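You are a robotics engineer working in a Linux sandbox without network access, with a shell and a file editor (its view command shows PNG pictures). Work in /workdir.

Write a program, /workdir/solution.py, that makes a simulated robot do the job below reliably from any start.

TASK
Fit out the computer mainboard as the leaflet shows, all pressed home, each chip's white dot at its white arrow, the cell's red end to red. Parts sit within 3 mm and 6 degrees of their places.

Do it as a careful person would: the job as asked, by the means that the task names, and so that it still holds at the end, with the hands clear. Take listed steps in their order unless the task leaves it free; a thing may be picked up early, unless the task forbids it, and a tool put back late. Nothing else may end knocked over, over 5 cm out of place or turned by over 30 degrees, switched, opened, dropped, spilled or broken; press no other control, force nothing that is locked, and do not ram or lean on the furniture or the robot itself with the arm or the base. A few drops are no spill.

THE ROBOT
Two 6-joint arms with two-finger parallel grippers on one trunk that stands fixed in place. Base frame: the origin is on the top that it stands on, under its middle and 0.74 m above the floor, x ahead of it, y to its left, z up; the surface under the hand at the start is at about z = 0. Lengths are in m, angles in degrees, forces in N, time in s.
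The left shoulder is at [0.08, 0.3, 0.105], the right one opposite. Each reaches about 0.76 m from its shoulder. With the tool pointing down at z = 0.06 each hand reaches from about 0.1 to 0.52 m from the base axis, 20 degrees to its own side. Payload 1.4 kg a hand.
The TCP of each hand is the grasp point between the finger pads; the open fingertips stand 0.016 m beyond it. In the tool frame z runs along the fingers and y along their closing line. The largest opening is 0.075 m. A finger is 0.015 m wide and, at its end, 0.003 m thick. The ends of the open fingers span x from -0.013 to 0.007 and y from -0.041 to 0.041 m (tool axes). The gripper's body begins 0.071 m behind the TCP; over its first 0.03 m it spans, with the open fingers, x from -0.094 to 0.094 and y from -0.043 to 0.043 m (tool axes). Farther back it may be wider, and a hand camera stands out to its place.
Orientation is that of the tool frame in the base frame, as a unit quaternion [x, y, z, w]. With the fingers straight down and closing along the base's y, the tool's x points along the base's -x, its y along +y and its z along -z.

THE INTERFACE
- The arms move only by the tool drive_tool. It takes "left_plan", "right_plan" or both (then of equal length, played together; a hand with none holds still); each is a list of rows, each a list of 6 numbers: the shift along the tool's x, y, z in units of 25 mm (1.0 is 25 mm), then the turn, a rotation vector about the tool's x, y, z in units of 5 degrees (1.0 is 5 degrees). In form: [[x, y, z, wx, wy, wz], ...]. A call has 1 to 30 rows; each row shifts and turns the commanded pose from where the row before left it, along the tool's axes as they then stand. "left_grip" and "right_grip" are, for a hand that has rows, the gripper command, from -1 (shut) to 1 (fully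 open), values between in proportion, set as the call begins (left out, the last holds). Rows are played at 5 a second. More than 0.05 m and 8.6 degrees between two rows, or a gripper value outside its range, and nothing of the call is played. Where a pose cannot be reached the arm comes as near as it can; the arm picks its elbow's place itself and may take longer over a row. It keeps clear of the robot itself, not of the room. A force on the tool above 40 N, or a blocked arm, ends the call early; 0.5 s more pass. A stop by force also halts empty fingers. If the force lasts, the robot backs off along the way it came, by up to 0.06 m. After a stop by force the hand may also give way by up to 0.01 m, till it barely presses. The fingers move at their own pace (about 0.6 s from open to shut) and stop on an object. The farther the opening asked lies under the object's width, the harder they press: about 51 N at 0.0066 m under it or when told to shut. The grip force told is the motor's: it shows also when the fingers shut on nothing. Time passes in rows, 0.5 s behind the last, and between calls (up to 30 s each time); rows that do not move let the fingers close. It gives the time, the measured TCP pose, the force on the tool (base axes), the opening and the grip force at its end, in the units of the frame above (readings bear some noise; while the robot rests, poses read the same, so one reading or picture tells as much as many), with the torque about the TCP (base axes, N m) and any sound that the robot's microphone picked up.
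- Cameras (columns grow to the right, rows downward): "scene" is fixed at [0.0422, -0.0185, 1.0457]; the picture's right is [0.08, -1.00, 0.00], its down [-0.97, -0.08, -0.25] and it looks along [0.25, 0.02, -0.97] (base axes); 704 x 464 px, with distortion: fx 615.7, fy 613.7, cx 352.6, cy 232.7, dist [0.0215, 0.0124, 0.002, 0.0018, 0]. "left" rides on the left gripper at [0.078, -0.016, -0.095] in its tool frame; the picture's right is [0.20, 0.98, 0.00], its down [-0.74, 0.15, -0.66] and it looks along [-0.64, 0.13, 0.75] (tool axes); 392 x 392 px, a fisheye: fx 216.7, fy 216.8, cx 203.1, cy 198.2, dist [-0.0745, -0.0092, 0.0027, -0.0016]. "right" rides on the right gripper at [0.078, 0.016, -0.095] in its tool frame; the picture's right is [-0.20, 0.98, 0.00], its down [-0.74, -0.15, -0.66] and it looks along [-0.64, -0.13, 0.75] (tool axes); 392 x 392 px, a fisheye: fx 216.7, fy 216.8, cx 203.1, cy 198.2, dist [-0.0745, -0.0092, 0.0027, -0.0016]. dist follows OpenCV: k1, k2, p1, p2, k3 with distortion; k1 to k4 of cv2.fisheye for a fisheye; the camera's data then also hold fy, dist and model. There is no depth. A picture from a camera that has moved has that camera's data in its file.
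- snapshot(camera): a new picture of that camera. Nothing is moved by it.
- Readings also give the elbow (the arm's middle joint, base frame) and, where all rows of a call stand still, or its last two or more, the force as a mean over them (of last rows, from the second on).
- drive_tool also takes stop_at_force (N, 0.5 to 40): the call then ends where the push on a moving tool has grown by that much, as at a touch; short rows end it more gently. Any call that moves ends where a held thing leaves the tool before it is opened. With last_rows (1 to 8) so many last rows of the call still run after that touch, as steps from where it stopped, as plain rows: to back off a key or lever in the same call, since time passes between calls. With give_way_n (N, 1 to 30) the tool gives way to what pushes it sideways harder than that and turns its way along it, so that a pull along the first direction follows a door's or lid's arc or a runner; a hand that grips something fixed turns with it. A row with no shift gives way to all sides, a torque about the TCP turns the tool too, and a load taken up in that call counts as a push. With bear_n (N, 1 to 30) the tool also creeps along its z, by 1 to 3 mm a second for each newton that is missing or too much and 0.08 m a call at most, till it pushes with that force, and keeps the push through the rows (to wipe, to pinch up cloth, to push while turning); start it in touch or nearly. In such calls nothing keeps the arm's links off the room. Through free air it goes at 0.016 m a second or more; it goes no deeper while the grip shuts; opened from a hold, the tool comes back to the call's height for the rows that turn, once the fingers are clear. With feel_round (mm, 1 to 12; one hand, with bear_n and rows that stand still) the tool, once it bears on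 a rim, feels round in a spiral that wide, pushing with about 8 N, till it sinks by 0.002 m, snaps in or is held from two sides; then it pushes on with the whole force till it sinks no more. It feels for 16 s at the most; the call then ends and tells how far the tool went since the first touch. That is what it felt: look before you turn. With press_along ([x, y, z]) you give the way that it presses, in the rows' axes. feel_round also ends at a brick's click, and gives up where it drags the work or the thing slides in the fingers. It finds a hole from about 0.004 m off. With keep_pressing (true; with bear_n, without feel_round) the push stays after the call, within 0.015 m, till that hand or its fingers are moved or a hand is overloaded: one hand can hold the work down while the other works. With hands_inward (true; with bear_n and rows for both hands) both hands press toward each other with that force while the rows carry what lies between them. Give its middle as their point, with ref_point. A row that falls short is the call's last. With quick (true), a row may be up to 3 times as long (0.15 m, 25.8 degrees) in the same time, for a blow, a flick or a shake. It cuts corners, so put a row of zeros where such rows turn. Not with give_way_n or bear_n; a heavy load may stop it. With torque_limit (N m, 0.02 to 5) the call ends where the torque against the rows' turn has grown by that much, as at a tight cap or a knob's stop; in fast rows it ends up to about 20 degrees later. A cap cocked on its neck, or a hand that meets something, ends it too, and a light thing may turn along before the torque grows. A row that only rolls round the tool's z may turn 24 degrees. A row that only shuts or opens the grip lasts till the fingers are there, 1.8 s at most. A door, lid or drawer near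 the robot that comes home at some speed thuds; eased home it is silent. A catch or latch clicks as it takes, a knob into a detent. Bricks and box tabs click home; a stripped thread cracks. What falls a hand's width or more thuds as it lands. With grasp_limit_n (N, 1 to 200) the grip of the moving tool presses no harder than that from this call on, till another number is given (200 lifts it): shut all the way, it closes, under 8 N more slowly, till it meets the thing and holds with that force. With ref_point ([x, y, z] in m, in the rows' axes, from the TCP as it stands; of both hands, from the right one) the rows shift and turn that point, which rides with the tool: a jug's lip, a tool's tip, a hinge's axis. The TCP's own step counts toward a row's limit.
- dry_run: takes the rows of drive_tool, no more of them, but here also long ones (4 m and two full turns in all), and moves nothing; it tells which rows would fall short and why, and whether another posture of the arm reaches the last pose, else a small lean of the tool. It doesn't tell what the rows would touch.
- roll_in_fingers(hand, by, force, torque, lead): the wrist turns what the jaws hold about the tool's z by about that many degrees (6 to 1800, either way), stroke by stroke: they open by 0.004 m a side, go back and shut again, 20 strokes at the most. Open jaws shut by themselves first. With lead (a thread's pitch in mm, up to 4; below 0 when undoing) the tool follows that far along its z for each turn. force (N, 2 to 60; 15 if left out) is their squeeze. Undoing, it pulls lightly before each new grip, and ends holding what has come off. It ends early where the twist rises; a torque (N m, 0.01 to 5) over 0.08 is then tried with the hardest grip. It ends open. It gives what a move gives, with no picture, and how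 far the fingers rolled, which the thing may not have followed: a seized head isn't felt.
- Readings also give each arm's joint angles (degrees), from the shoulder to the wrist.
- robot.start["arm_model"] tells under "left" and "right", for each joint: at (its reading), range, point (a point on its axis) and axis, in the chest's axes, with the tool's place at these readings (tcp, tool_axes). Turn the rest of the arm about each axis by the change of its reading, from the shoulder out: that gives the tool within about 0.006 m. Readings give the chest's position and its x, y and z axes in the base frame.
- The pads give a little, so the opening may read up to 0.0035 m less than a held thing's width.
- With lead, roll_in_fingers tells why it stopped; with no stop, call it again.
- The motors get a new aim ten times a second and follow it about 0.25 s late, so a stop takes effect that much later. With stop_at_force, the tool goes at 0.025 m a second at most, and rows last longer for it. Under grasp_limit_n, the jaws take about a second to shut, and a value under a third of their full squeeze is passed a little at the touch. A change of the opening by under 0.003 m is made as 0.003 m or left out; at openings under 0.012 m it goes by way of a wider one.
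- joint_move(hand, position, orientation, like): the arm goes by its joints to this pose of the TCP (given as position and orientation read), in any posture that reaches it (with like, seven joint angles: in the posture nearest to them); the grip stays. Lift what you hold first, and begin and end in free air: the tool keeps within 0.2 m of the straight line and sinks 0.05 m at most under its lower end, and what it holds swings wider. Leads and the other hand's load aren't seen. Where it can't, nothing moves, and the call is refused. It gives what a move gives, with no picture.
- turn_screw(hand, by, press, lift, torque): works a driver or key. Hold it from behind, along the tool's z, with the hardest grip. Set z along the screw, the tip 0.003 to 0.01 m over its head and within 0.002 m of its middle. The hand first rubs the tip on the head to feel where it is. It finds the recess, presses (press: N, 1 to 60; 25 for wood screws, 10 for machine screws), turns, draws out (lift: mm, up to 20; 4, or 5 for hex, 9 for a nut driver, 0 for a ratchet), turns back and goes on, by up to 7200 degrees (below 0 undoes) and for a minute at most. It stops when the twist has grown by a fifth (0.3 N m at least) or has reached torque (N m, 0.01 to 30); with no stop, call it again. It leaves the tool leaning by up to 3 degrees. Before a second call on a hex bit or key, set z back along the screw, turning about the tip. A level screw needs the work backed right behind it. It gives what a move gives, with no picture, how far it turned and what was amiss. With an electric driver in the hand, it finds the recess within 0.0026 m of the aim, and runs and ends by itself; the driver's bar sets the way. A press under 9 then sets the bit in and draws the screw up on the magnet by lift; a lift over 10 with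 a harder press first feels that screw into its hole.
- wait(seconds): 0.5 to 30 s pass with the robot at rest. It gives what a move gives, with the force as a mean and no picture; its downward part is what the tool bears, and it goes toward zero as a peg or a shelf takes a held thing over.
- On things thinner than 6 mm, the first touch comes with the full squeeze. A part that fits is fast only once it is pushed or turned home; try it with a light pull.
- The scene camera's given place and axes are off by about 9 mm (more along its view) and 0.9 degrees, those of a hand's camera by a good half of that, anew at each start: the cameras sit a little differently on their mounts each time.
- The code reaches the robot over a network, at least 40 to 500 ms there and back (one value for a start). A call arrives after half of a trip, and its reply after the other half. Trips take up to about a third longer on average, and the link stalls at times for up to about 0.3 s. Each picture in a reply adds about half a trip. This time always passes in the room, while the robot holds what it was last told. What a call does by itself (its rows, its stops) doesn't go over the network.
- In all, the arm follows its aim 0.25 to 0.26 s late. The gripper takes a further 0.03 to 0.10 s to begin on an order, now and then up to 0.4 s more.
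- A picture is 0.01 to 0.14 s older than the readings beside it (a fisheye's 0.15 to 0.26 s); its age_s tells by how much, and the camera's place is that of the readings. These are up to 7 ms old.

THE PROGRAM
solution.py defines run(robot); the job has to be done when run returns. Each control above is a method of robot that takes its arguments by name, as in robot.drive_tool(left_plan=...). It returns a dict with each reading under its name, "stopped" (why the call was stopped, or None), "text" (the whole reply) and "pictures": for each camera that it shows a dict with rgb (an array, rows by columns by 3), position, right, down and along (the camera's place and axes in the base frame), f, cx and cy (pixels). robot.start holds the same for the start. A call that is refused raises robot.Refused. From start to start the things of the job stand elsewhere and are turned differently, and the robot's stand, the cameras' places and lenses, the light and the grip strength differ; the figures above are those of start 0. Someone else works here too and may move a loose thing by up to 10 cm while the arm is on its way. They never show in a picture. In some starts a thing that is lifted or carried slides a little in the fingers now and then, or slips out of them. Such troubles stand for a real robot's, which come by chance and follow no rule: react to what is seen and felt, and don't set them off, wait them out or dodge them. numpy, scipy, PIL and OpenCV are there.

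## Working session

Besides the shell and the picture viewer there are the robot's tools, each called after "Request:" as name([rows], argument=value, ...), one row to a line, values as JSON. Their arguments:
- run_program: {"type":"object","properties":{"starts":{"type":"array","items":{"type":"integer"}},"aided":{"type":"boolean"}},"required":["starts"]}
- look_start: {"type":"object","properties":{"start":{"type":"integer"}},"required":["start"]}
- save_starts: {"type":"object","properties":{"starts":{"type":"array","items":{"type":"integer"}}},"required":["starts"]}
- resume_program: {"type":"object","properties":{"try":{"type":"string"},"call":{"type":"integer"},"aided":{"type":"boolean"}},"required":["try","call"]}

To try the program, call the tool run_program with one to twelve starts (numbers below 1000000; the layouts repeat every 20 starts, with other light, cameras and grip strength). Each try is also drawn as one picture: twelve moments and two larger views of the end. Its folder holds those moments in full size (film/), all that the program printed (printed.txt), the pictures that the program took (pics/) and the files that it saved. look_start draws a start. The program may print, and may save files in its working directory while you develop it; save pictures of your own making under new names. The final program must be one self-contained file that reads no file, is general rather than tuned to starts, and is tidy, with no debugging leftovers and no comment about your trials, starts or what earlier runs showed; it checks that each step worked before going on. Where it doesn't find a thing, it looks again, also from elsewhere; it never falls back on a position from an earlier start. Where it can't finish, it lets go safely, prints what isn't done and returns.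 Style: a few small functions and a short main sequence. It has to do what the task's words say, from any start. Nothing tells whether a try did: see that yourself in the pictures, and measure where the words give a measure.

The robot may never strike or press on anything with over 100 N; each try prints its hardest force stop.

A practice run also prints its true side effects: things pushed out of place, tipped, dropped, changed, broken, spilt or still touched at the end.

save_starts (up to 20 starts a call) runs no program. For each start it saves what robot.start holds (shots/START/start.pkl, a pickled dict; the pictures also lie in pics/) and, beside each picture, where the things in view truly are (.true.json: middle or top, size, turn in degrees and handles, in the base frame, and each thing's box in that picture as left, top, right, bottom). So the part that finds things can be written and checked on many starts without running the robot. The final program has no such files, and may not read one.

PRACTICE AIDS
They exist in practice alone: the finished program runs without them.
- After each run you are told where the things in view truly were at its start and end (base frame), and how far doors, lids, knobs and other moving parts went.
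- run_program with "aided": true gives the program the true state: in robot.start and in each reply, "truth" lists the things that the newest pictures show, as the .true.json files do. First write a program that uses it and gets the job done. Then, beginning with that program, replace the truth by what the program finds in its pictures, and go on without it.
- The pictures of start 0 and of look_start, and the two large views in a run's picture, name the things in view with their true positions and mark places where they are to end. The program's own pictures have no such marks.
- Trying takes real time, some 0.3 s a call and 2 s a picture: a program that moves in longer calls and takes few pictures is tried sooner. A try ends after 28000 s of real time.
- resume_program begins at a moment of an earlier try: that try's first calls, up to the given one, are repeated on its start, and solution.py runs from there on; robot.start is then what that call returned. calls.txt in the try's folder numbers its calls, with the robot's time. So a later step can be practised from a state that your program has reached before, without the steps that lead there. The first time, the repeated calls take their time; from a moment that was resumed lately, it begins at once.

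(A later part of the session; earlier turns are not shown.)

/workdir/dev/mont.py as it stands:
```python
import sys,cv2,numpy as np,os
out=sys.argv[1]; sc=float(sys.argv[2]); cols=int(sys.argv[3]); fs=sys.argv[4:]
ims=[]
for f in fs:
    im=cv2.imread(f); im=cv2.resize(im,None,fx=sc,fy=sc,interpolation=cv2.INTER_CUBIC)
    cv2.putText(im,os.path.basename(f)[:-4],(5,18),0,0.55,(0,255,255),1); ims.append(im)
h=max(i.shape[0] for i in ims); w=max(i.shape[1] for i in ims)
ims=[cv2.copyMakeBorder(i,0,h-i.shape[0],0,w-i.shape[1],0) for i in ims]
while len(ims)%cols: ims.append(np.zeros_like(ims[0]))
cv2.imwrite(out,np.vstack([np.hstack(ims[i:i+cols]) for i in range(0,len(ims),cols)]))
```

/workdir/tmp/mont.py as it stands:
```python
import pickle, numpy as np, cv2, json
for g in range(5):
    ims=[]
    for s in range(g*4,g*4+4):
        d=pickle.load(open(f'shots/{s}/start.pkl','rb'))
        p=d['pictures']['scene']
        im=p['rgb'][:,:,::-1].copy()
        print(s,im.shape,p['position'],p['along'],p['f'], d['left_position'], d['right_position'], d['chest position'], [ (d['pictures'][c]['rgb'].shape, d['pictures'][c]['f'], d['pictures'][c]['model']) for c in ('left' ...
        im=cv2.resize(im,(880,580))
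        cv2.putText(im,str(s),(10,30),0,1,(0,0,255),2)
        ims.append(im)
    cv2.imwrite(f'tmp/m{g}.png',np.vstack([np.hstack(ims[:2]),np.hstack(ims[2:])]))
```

View /workdir/tmp/a.png

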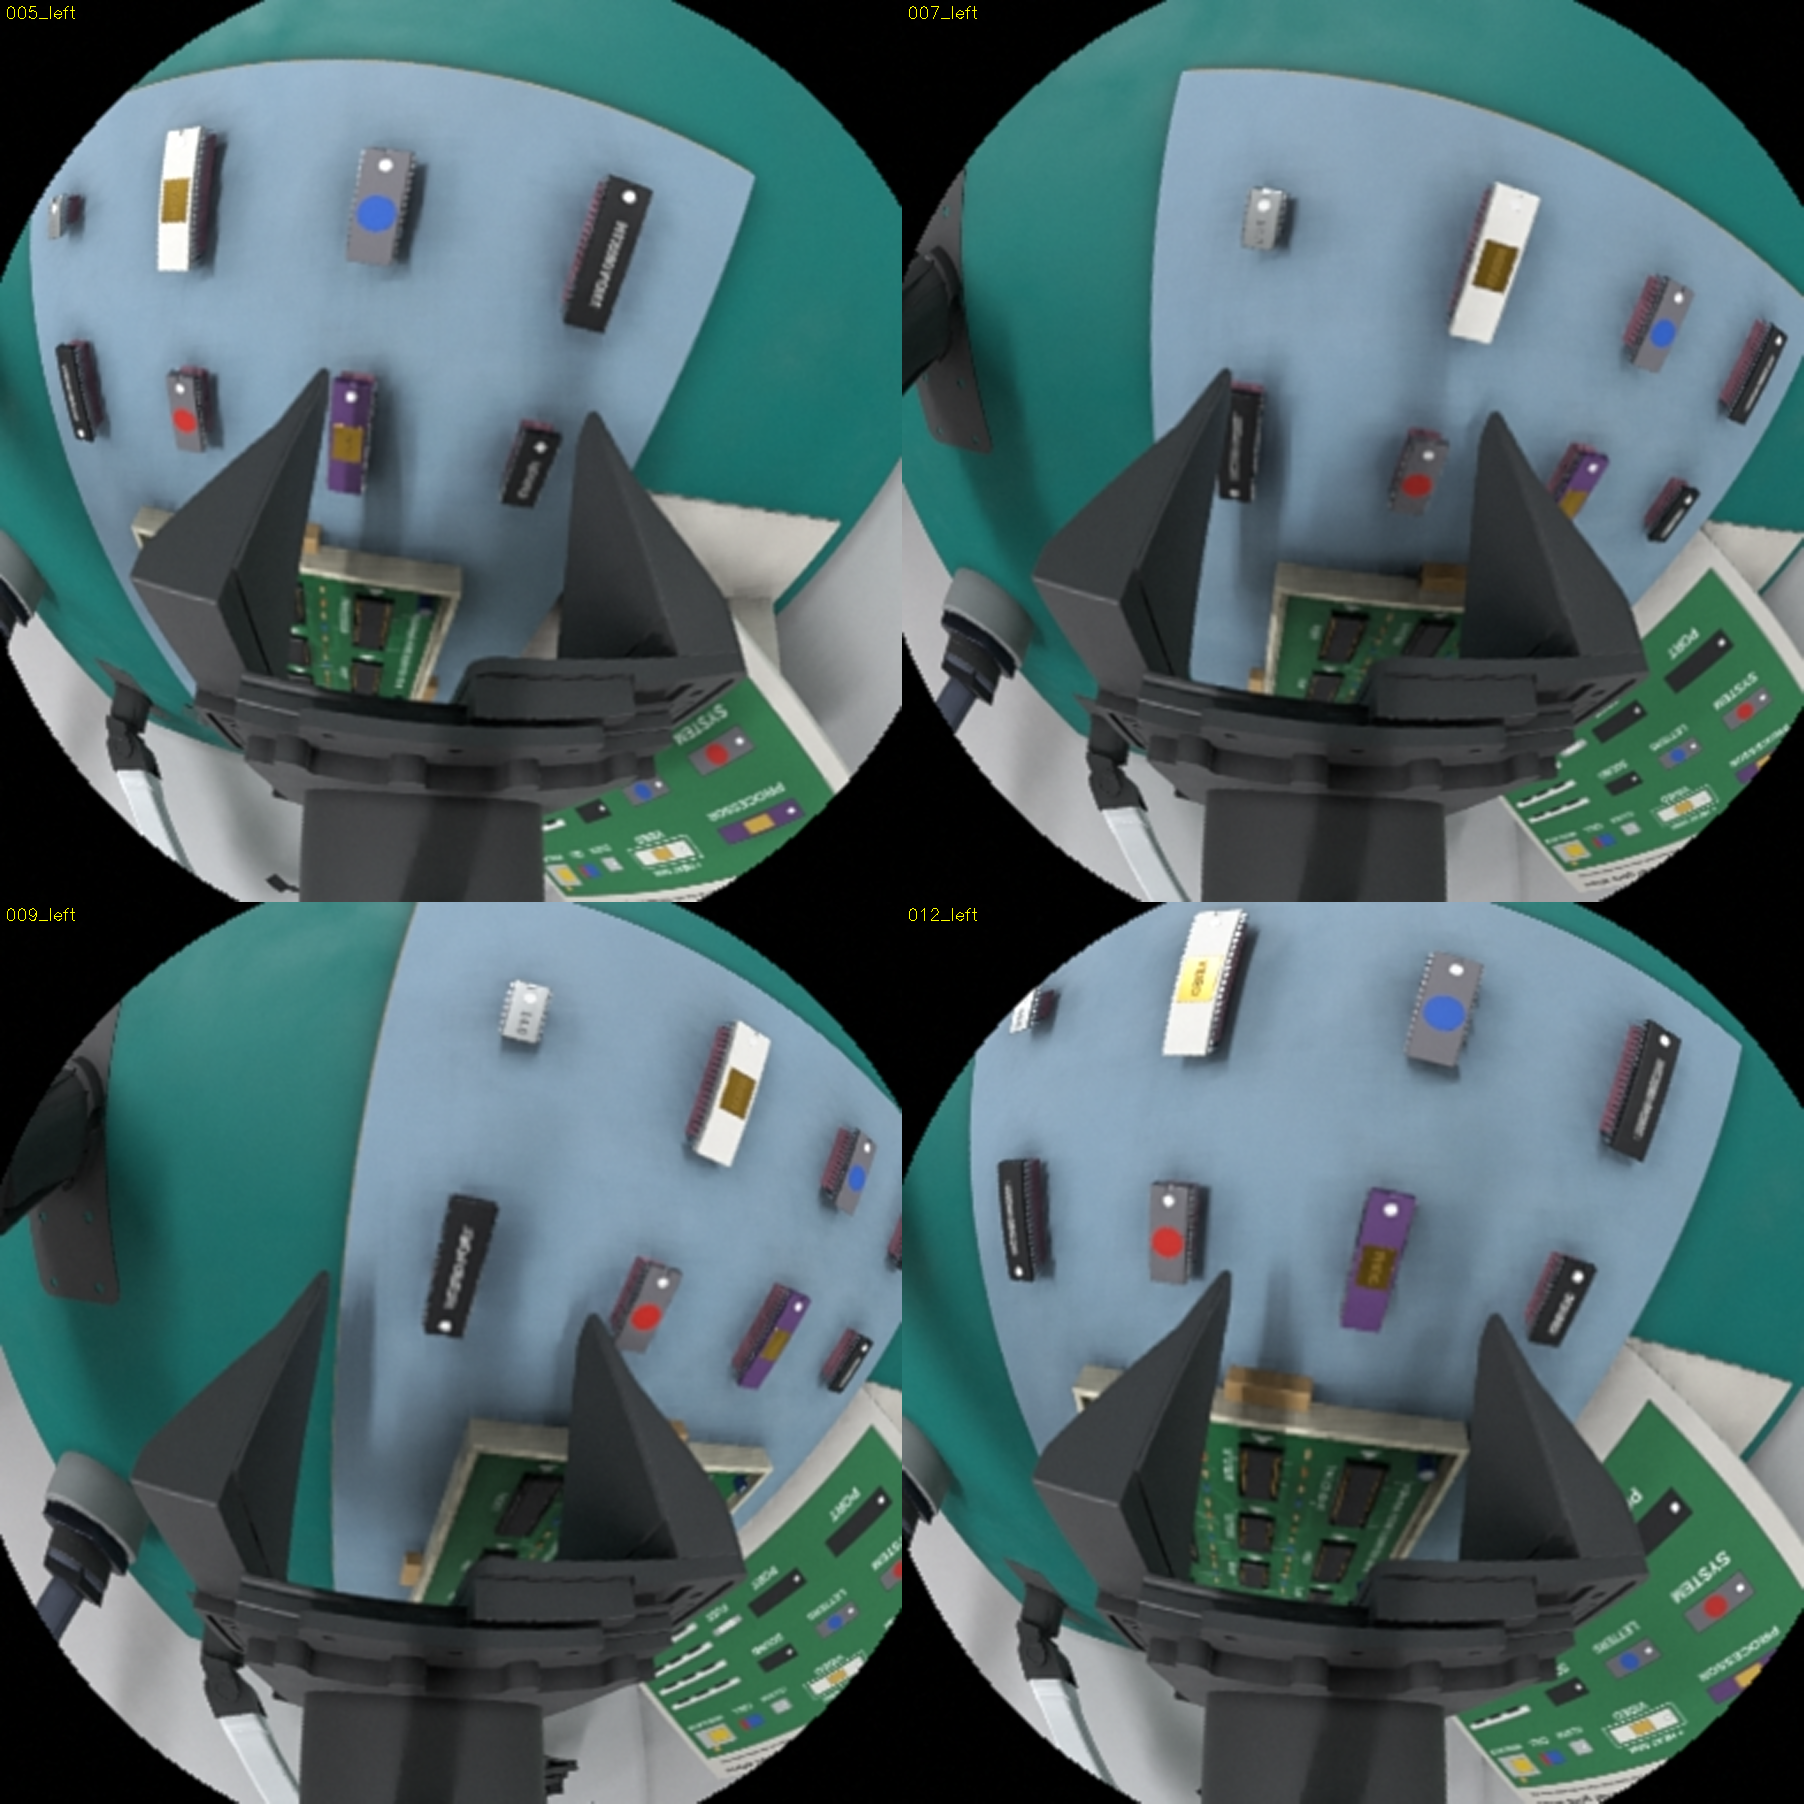

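View /workdir/tmp/b.png

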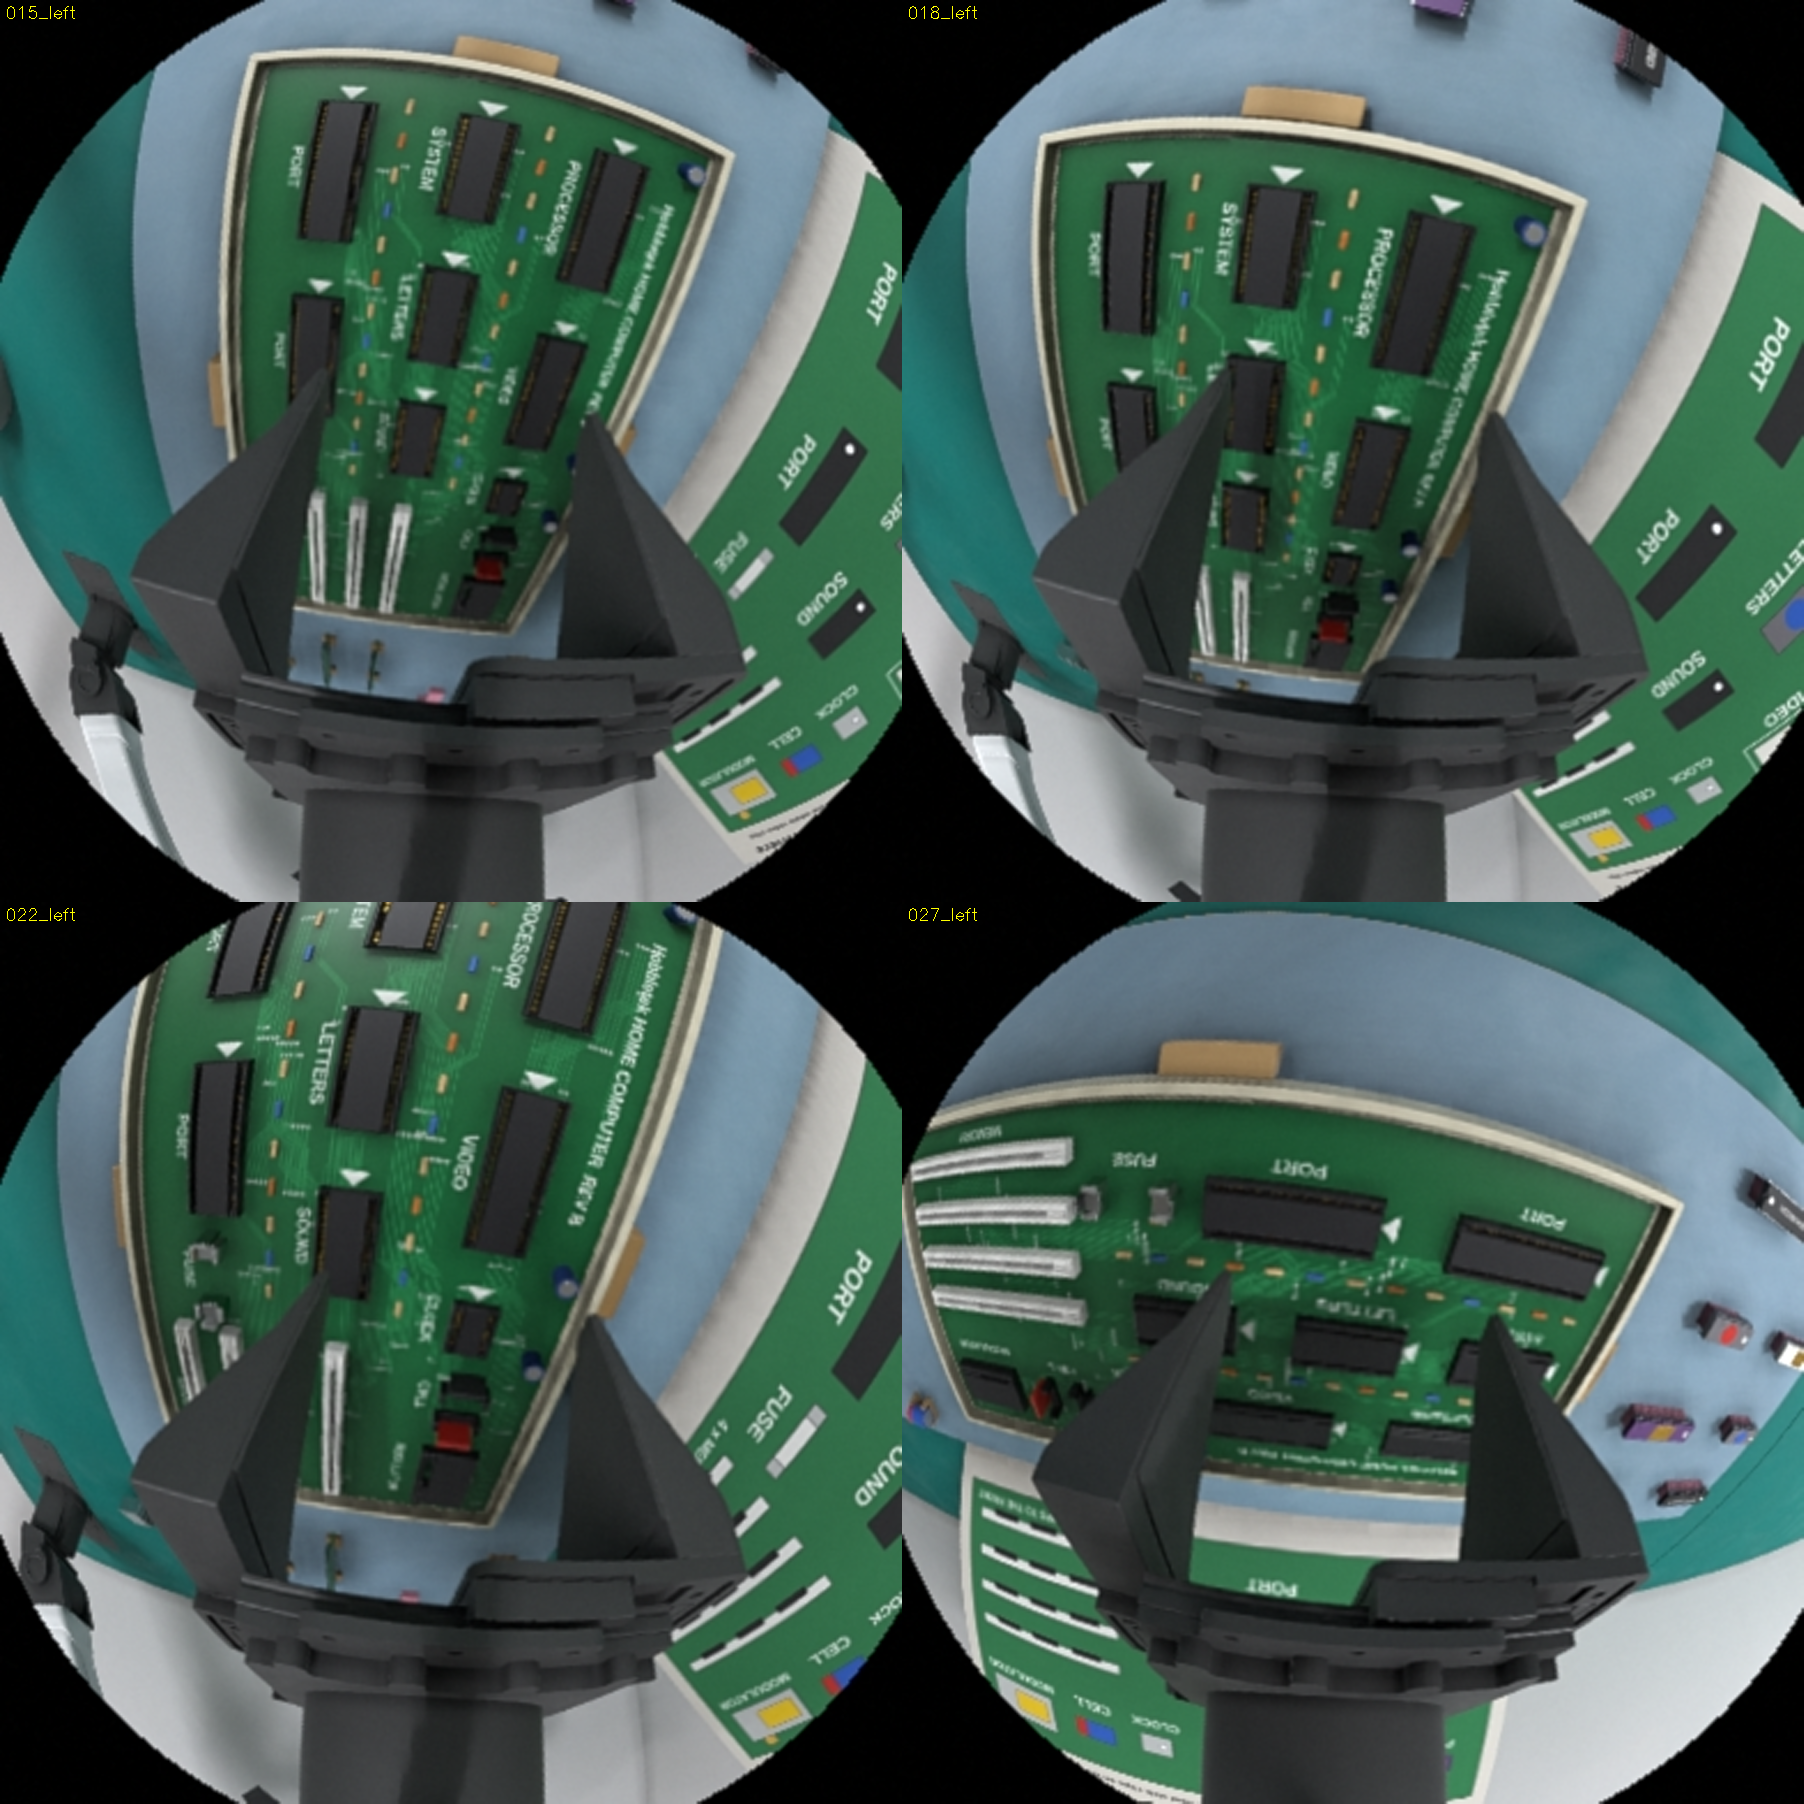

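```bash
cd /workdir; P=runs/003_start0/pics; python3 dev/mont.py tmp/a.png 2.3 2 $P/036_right.png $P/038_right.png $P/043_right.png $P/047_right.png;  python3 dev/mont.py tmp/b.png 2.3 2 $P/052_right.png $P/054_right.png $P/059_right.png $P/061_right.png
```

```text
(no output)
```

View /workdir/tmp/a.png

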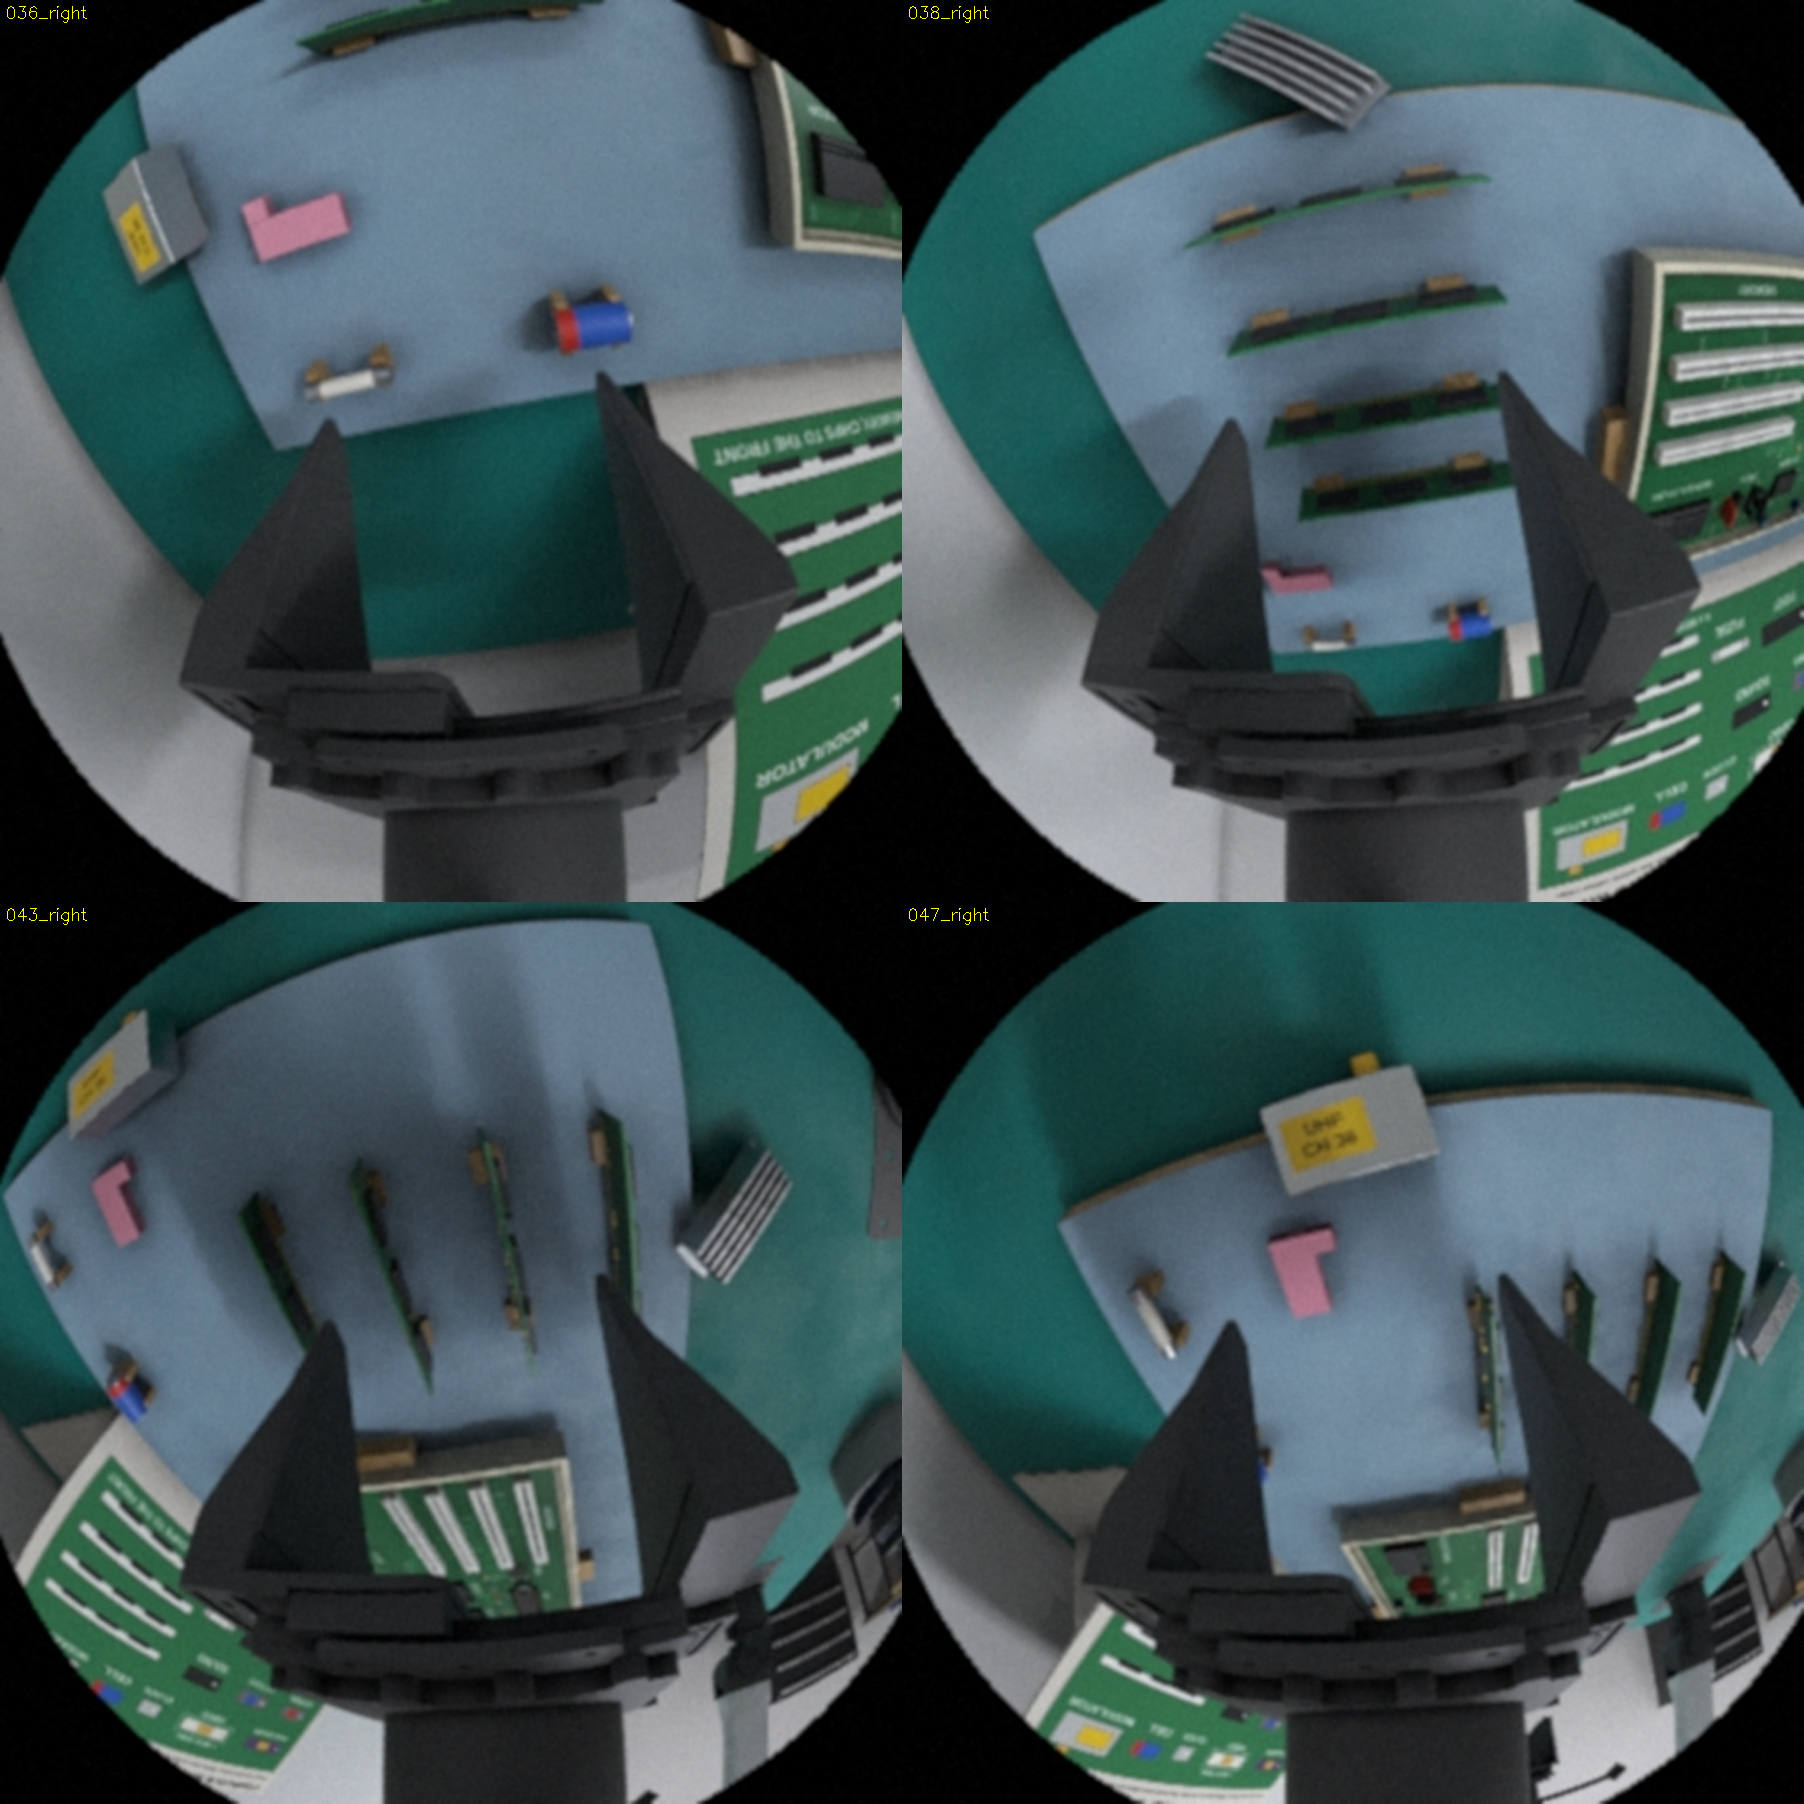

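View /workdir/tmp/b.png

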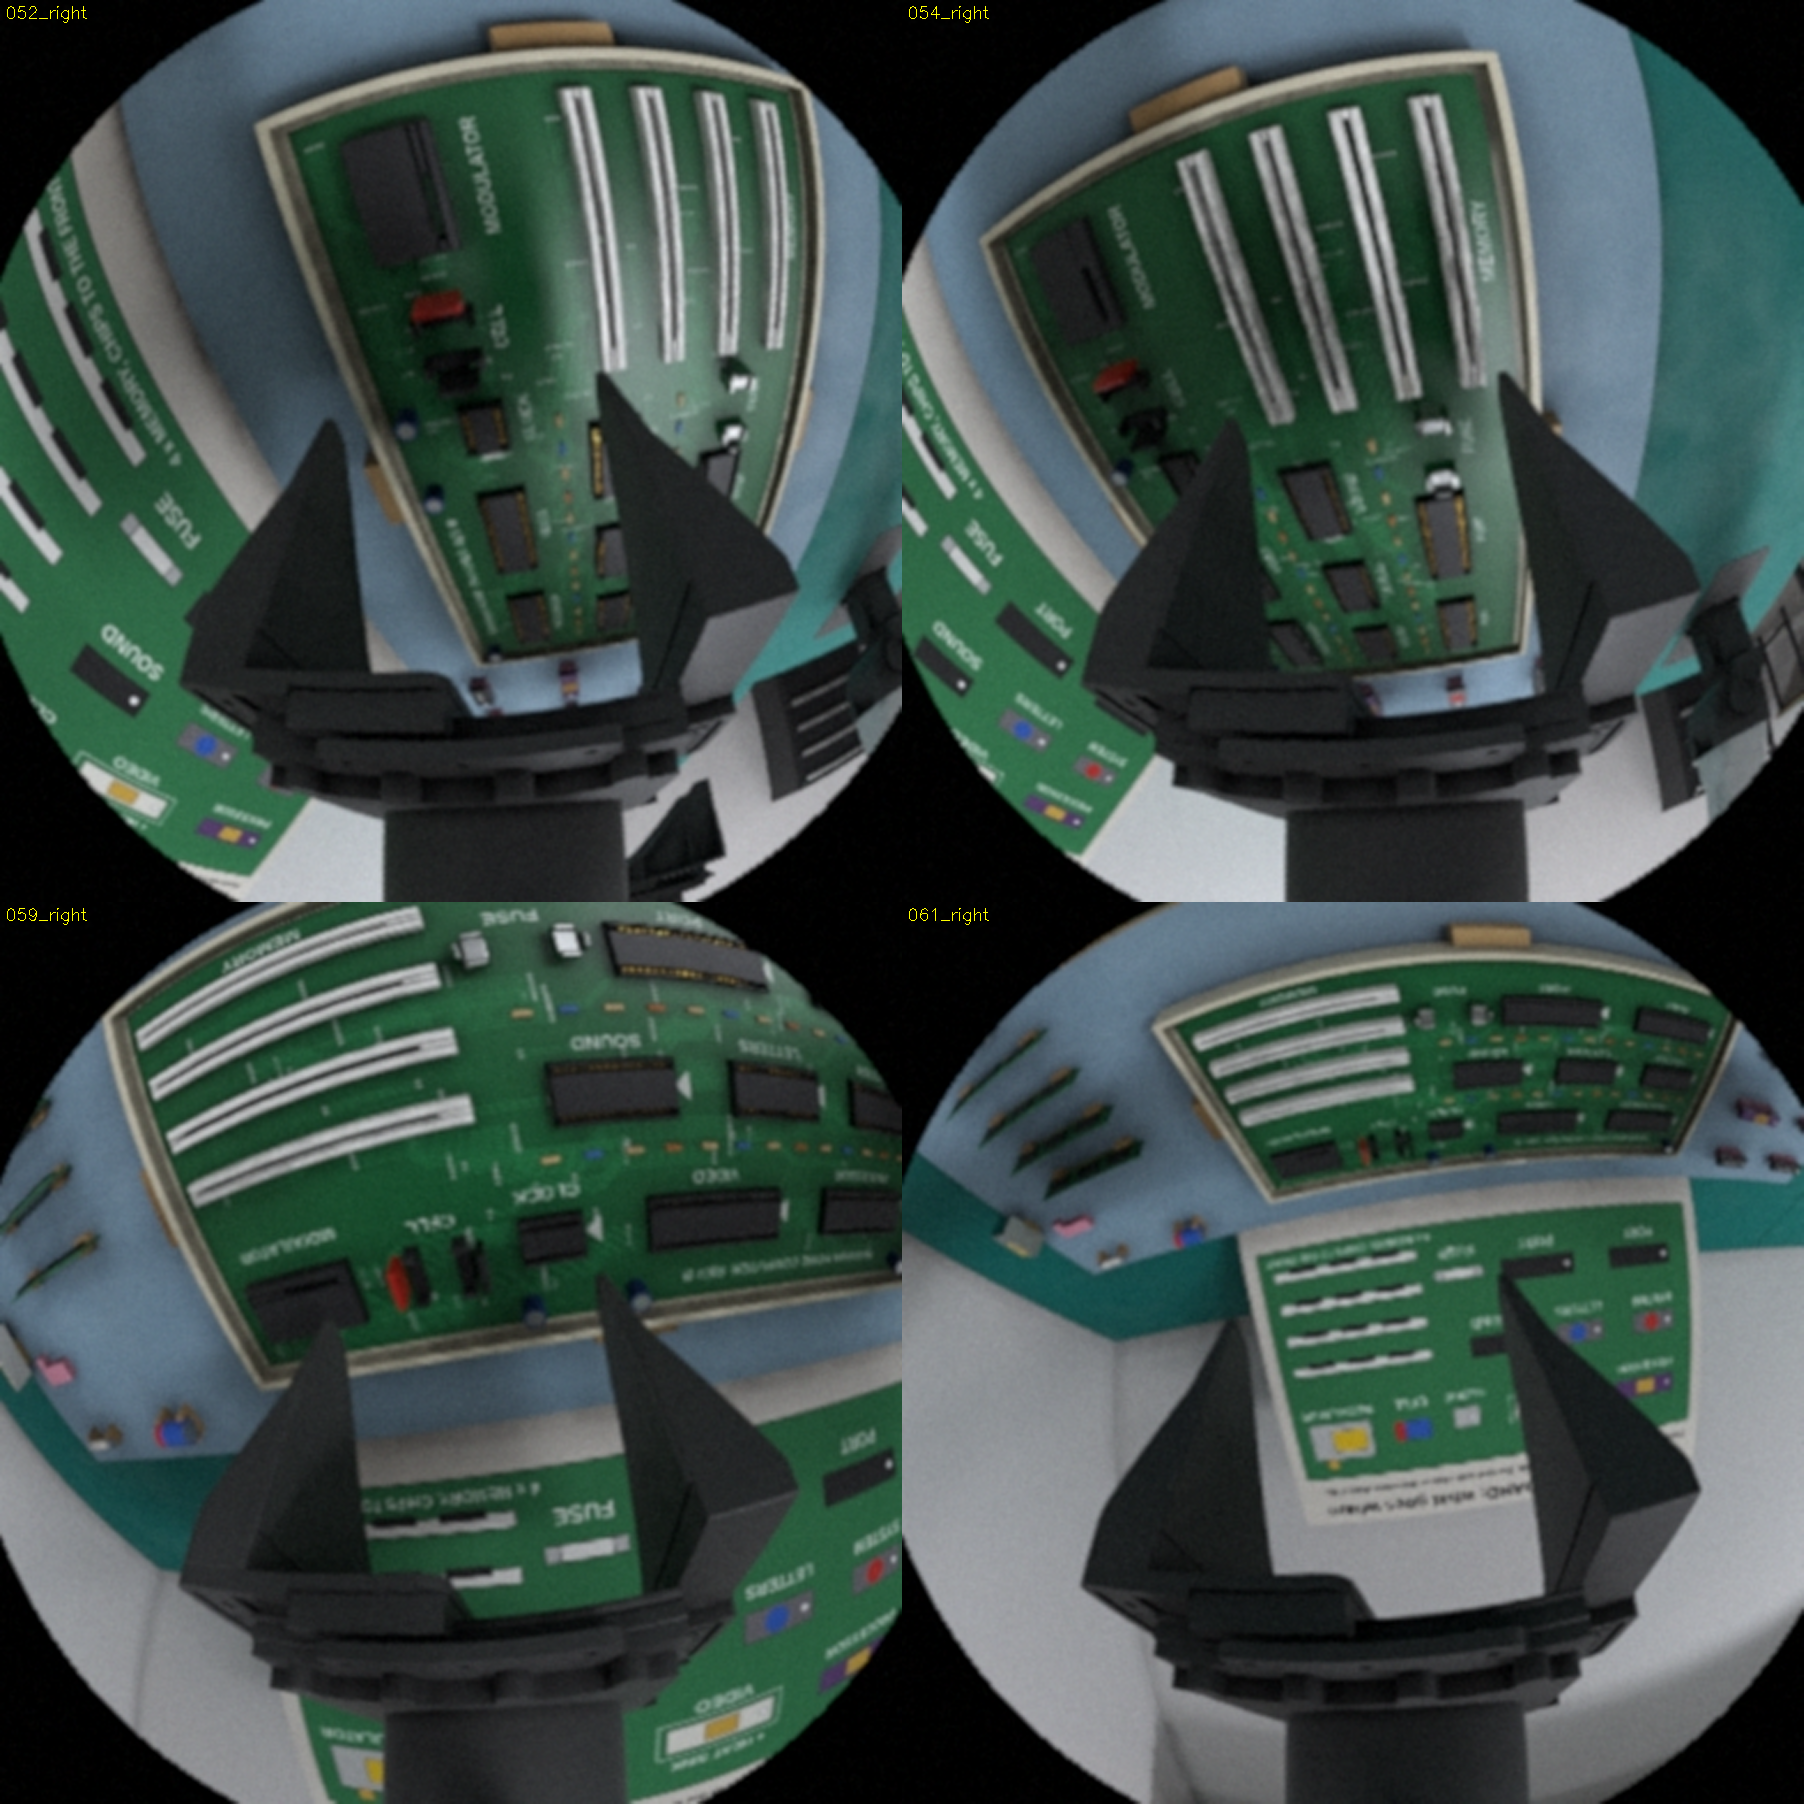

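View /workdir/runs/003_start0/film.png

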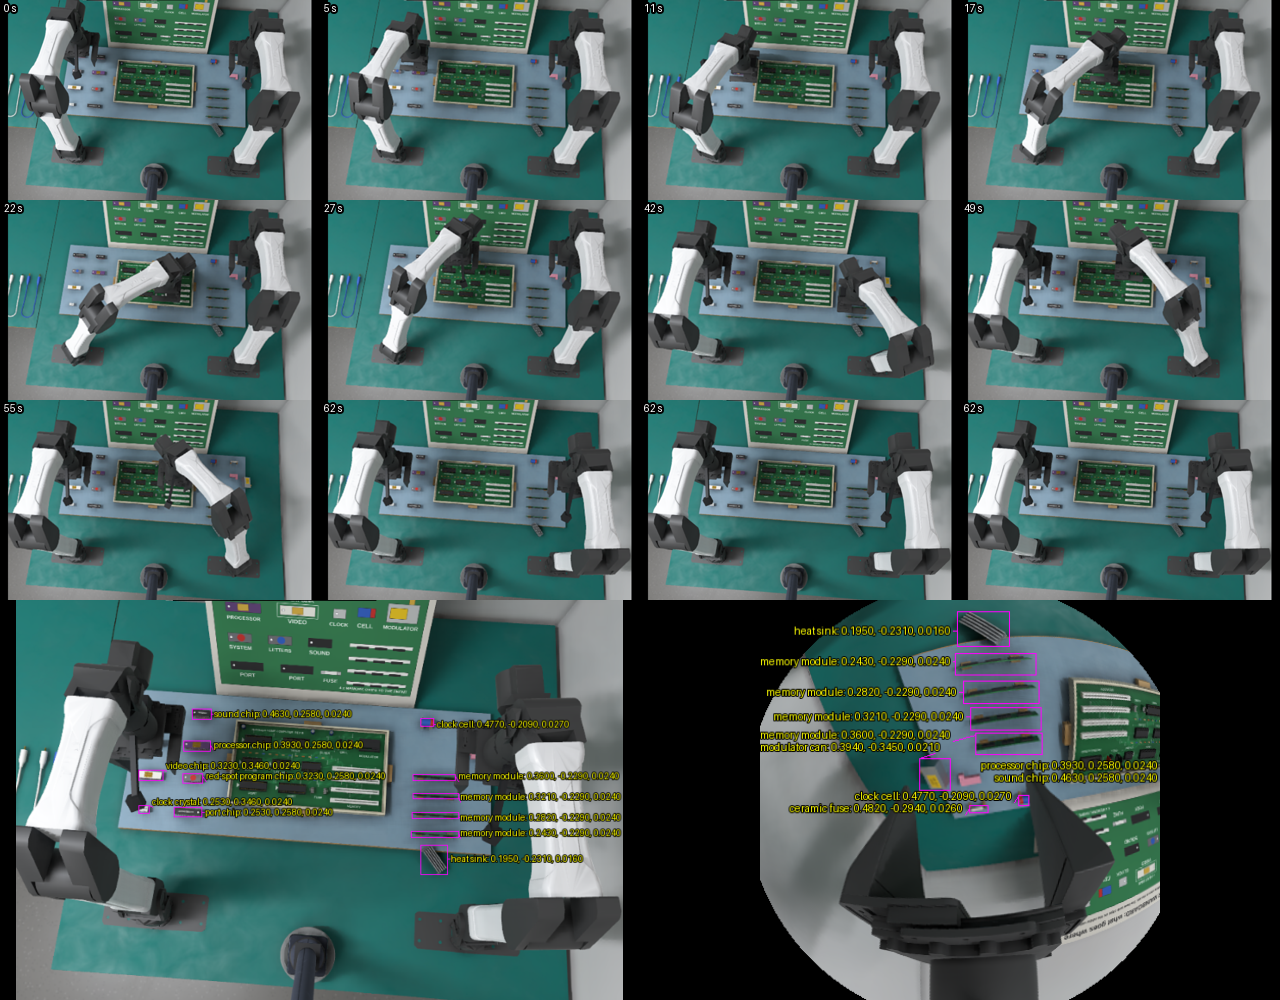

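```bash
cd /workdir; ls -la runs/003_start0/film; python3 -c "
import pickle
L=pickle.load(open('runs/003_start0/log.pkl','rb'))
r=L[11]['r']; print(r.keys()); print(r['truth']); print({k:v for k,v in r['pictures']['left'].items() if k!='rgb'} if r['pictures'] else None)
r=L[1]['r']; print({k:v for k,v in r['pictures']['left'].items() if k!='rgb'})
print(L[0]['r'].keys())
"
```

```text
total 2980
drwxr-xr-x 2 agent agent   4096 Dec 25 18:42 .
drwxr-xr-x 4 agent agent   4096 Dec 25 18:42 ..
-rw-r--r-- 1 agent agent 263406 Jan  1  1970 00_0s.png
-rw-r--r-- 1 agent agent 256202 Jan  1  1970 01_5s.png
-rw-r--r-- 1 agent agent 254017 Jan  1  1970 02_11s.png
-rw-r--r-- 1 agent agent 251229 Jan  1  1970 03_17s.png
-rw-r--r-- 1 agent agent 249875 Jan  1  1970 04_22s.png
-rw-r--r-- 1 agent agent 253640 Jan  1  1970 05_27s.png
-rw-r--r-- 1 agent agent 248855 Jan  1  1970 06_42s.png
-rw-r--r-- 1 agent agent 242613 Jan  1  1970 07_49s.png
-rw-r--r-- 1 agent agent 243370 Jan  1  1970 08_55s.png
-rw-r--r-- 1 agent agent 247690 Jan  1  1970 09_62s.png
-rw-r--r-- 1 agent agent 253185 Jan  1  1970 10_62s.png
-rw-r--r-- 1 agent agent 253174 Jan  1  1970 11_62s.png
dict_keys(['stopped', 'text', 'time', 'left_position', 'left_orientation', 'left_ft_force', 'left_mean force', 'left_moment', 'left_opening', 'left_gripper_force', 'left_joint angles', 'left_elbow', 'right_position', 'right_orientation', 'right_ft_force', 'right_mean force', 'right_moment', 'right_opening', 'right_gripper_force', 'right_joint angles', 'right_elbow', "left joints allow a turn about the tool's z of", 'chest position', 'chest axes', 'truth', 'pictures'])
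[{'name': 'processor chip', 'centre': [0.393, 0.258, 0.024], 'size': [0.052, 0.016, 0.008], 'yaw': -90.0, 'tilt': 0, 'foot_top_z': [0.02, 0.028]}, {'name': 'video chip', 'centre': [0.323, 0.346, 0.024], 'size': [0.052, 0.016, 0.008], 'yaw': -90.0, 'tilt': 0, 'foot_top_z': [0.02, 0.028]}, {'name': 'clock crystal', 'centre': [0.253, 0.346, 0.024], 'size': [0.019, 0.012, 0.008], 'yaw': -90.0, 'tilt': 0, 'foot_top_z': [0.02, 0.028]}, {'name': 'red-spot program chip', 'centre': [0.323, 0.258, 0.024], 'size': [0.037, 0.016, 0.008], 'yaw': -90.0, 'tilt': 0, 'foot_top_z': [0.02, 0.028]}, {'name': 'blue-spot program chip', 'centre': [0.393, 0.346, 0.024], 'size': [0.037, 0.016, 0.008], 'yaw': -90.0, 'tilt': 0, 'foot_top_z': [0.02, 0.028]}, {'name': 'sound chip', 'centre': [0.463, 0.258, 0.024], 'size': [0.037, 0.016, 0.008], 'yaw': -90.0, 'tilt': 0, 'foot_top_z': [0.02, 0.028]}, {'name': 'port chip', 'centre': [0.463, 0.346, 0.024], 'size': [0.052, 0.016, 0.008], 'yaw': -90.0, 'tilt': 0, 'foot_top_z': [0.02, 0.028]}, {'name': 'port chip', 'centre': [0.253, 0.258, 0.024], 'size': [0.052, 0.016, 0.008], 'yaw': 90.0, 'tilt': 0, 'foot_top_z': [0.02, 0.028]}, {'name': 'clock cell', 'centre': [0.477, -0.209, 0.027], 'size': [0.025, 0.014, 0.014], 'yaw': -90.0, 'tilt': 6, 'foot_top_z': [0.019, 0.035]}, {'name': 'ceramic fuse', 'centre': [0.482, -0.294, 0.026], 'size': [0.032, 0.006, 0.006], 'yaw': -90.0, 'tilt': 11, 'foot_top_z': [0.022, 0.03]}, {'name': 'modulator can', 'centre': [0.394, -0.345, 0.021], 'size': [0.044, 0.036, 0.024], 'yaw': -175.0, 'tilt': 21, 'foot_top_z': [0.003, 0.039]}, {'name': 'memory module', 'centre': [0.243, -0.229, 0.024], 'size': [0.089, 0.004, 0.021], 'yaw': -90.0, 'tilt': 3, 'foot_top_z': [0.014, 0.035]}, {'name': 'memory module', 'centre': [0.282, -0.229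, 0.024], 'size': [0.089, 0.004, 0.021], 'yaw': -90.0, 'tilt': 3, 'foot_top_z': [0.014, 0.035]}, {'name': 'memory module', 'centre': [0.321, -0.229, 0.024], 'size': [0.089, 0.004, 0.021], 'yaw': -90.0, 'tilt': 3, 'foot_top_z': [0.014, 0.035]}, {'name': 'memory module', 'centre': [0.36, -0.229, 0.024], 'size': [0.089, 0.004, 0.021], 'yaw': -90.0, 'tilt': 3, 'foot_top_z': [0.014, 0.035]}, {'name': 'heat sink', 'centre': [0.195, -0.231, 0.016], 'size': [0.057, 0.019, 0.018], 'yaw': -139.0, 'tilt': 15, 'foot_top_z': [0.0, 0.031]}]
None
{'position': array([0.3447, 0.3783, 0.1944]), 'right': array([ 0.9778,  0.2096, -0.0099]), 'down': array([ 0.165 , -0.7388,  0.6535]), 'along': array([ 0.1297, -0.6405, -0.7568]), 'f': 216.7, 'cx': 203.1, 'cy': 198.2, 'fy': 216.8, 'dist': array([-0.0745, -0.0092,  0.0027, -0.0016]), 'model': 'fisheye', 'age_s': 0.245}
dict_keys(['stopped', 'text', 'time', 'left_position', 'left_orientation', 'left_ft_force', 'left_mean force', 'left_moment', 'left_opening', 'left_gripper_force', 'left_joint angles', 'left_elbow', 'right_position', 'right_orientation', 'right_ft_force', 'right_mean force', 'right_moment', 'right_opening', 'right_gripper_force', 'right_joint angles', 'right_elbow', "left joints allow a turn about the tool's z of", 'chest position', 'chest axes', 'truth', 'pictures'])
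```

```bash
cd /workdir; python3 dev/mont.py tmp/a.png 1 5 $(for i in $(seq 0 19); do cp shots/$i/pics/000_right.png tmp/r$i.png; echo tmp/r$i.png; done); python3 dev/mont.py tmp/b.png 1 5 $(for i in $(seq 0 19); do cp shots/$i/pics/000_left.png tmp/l$i.png; echo tmp/l$i.png; done); python3 -c "
import pickle
for s in range(20):
    d=pickle.load(open(f'shots/{s}/start.pkl','rb'))
    print(s,[(p['cx'],p['cy'],p['fy'],p['dist'].tolist()) for c,p in d['pictures'].items() if c=='right'], d['arm_model']['left']['point'][0], d['arm_model']['right']['point'][0])
" | head -4
```

```text
0 [(203.1, 198.2, 216.8, [-0.0745, -0.0092, 0.0027, -0.0016])] [0.06, 0.3, -0.0409] [0.06, -0.3, -0.0409]
1 [(203.1, 198.2, 216.8, [-0.0745, -0.0092, 0.0027, -0.0016])] [0.06, 0.3, -0.0409] [0.06, -0.3, -0.0409]
2 [(203.1, 198.2, 216.8, [-0.0745, -0.0092, 0.0027, -0.0016])] [0.06, 0.3, -0.0409] [0.06, -0.3, -0.0409]
3 [(203.1, 198.2, 216.8, [-0.0745, -0.0092, 0.0027, -0.0016])] [0.06, 0.3, -0.0409] [0.06, -0.3, -0.0409]
```

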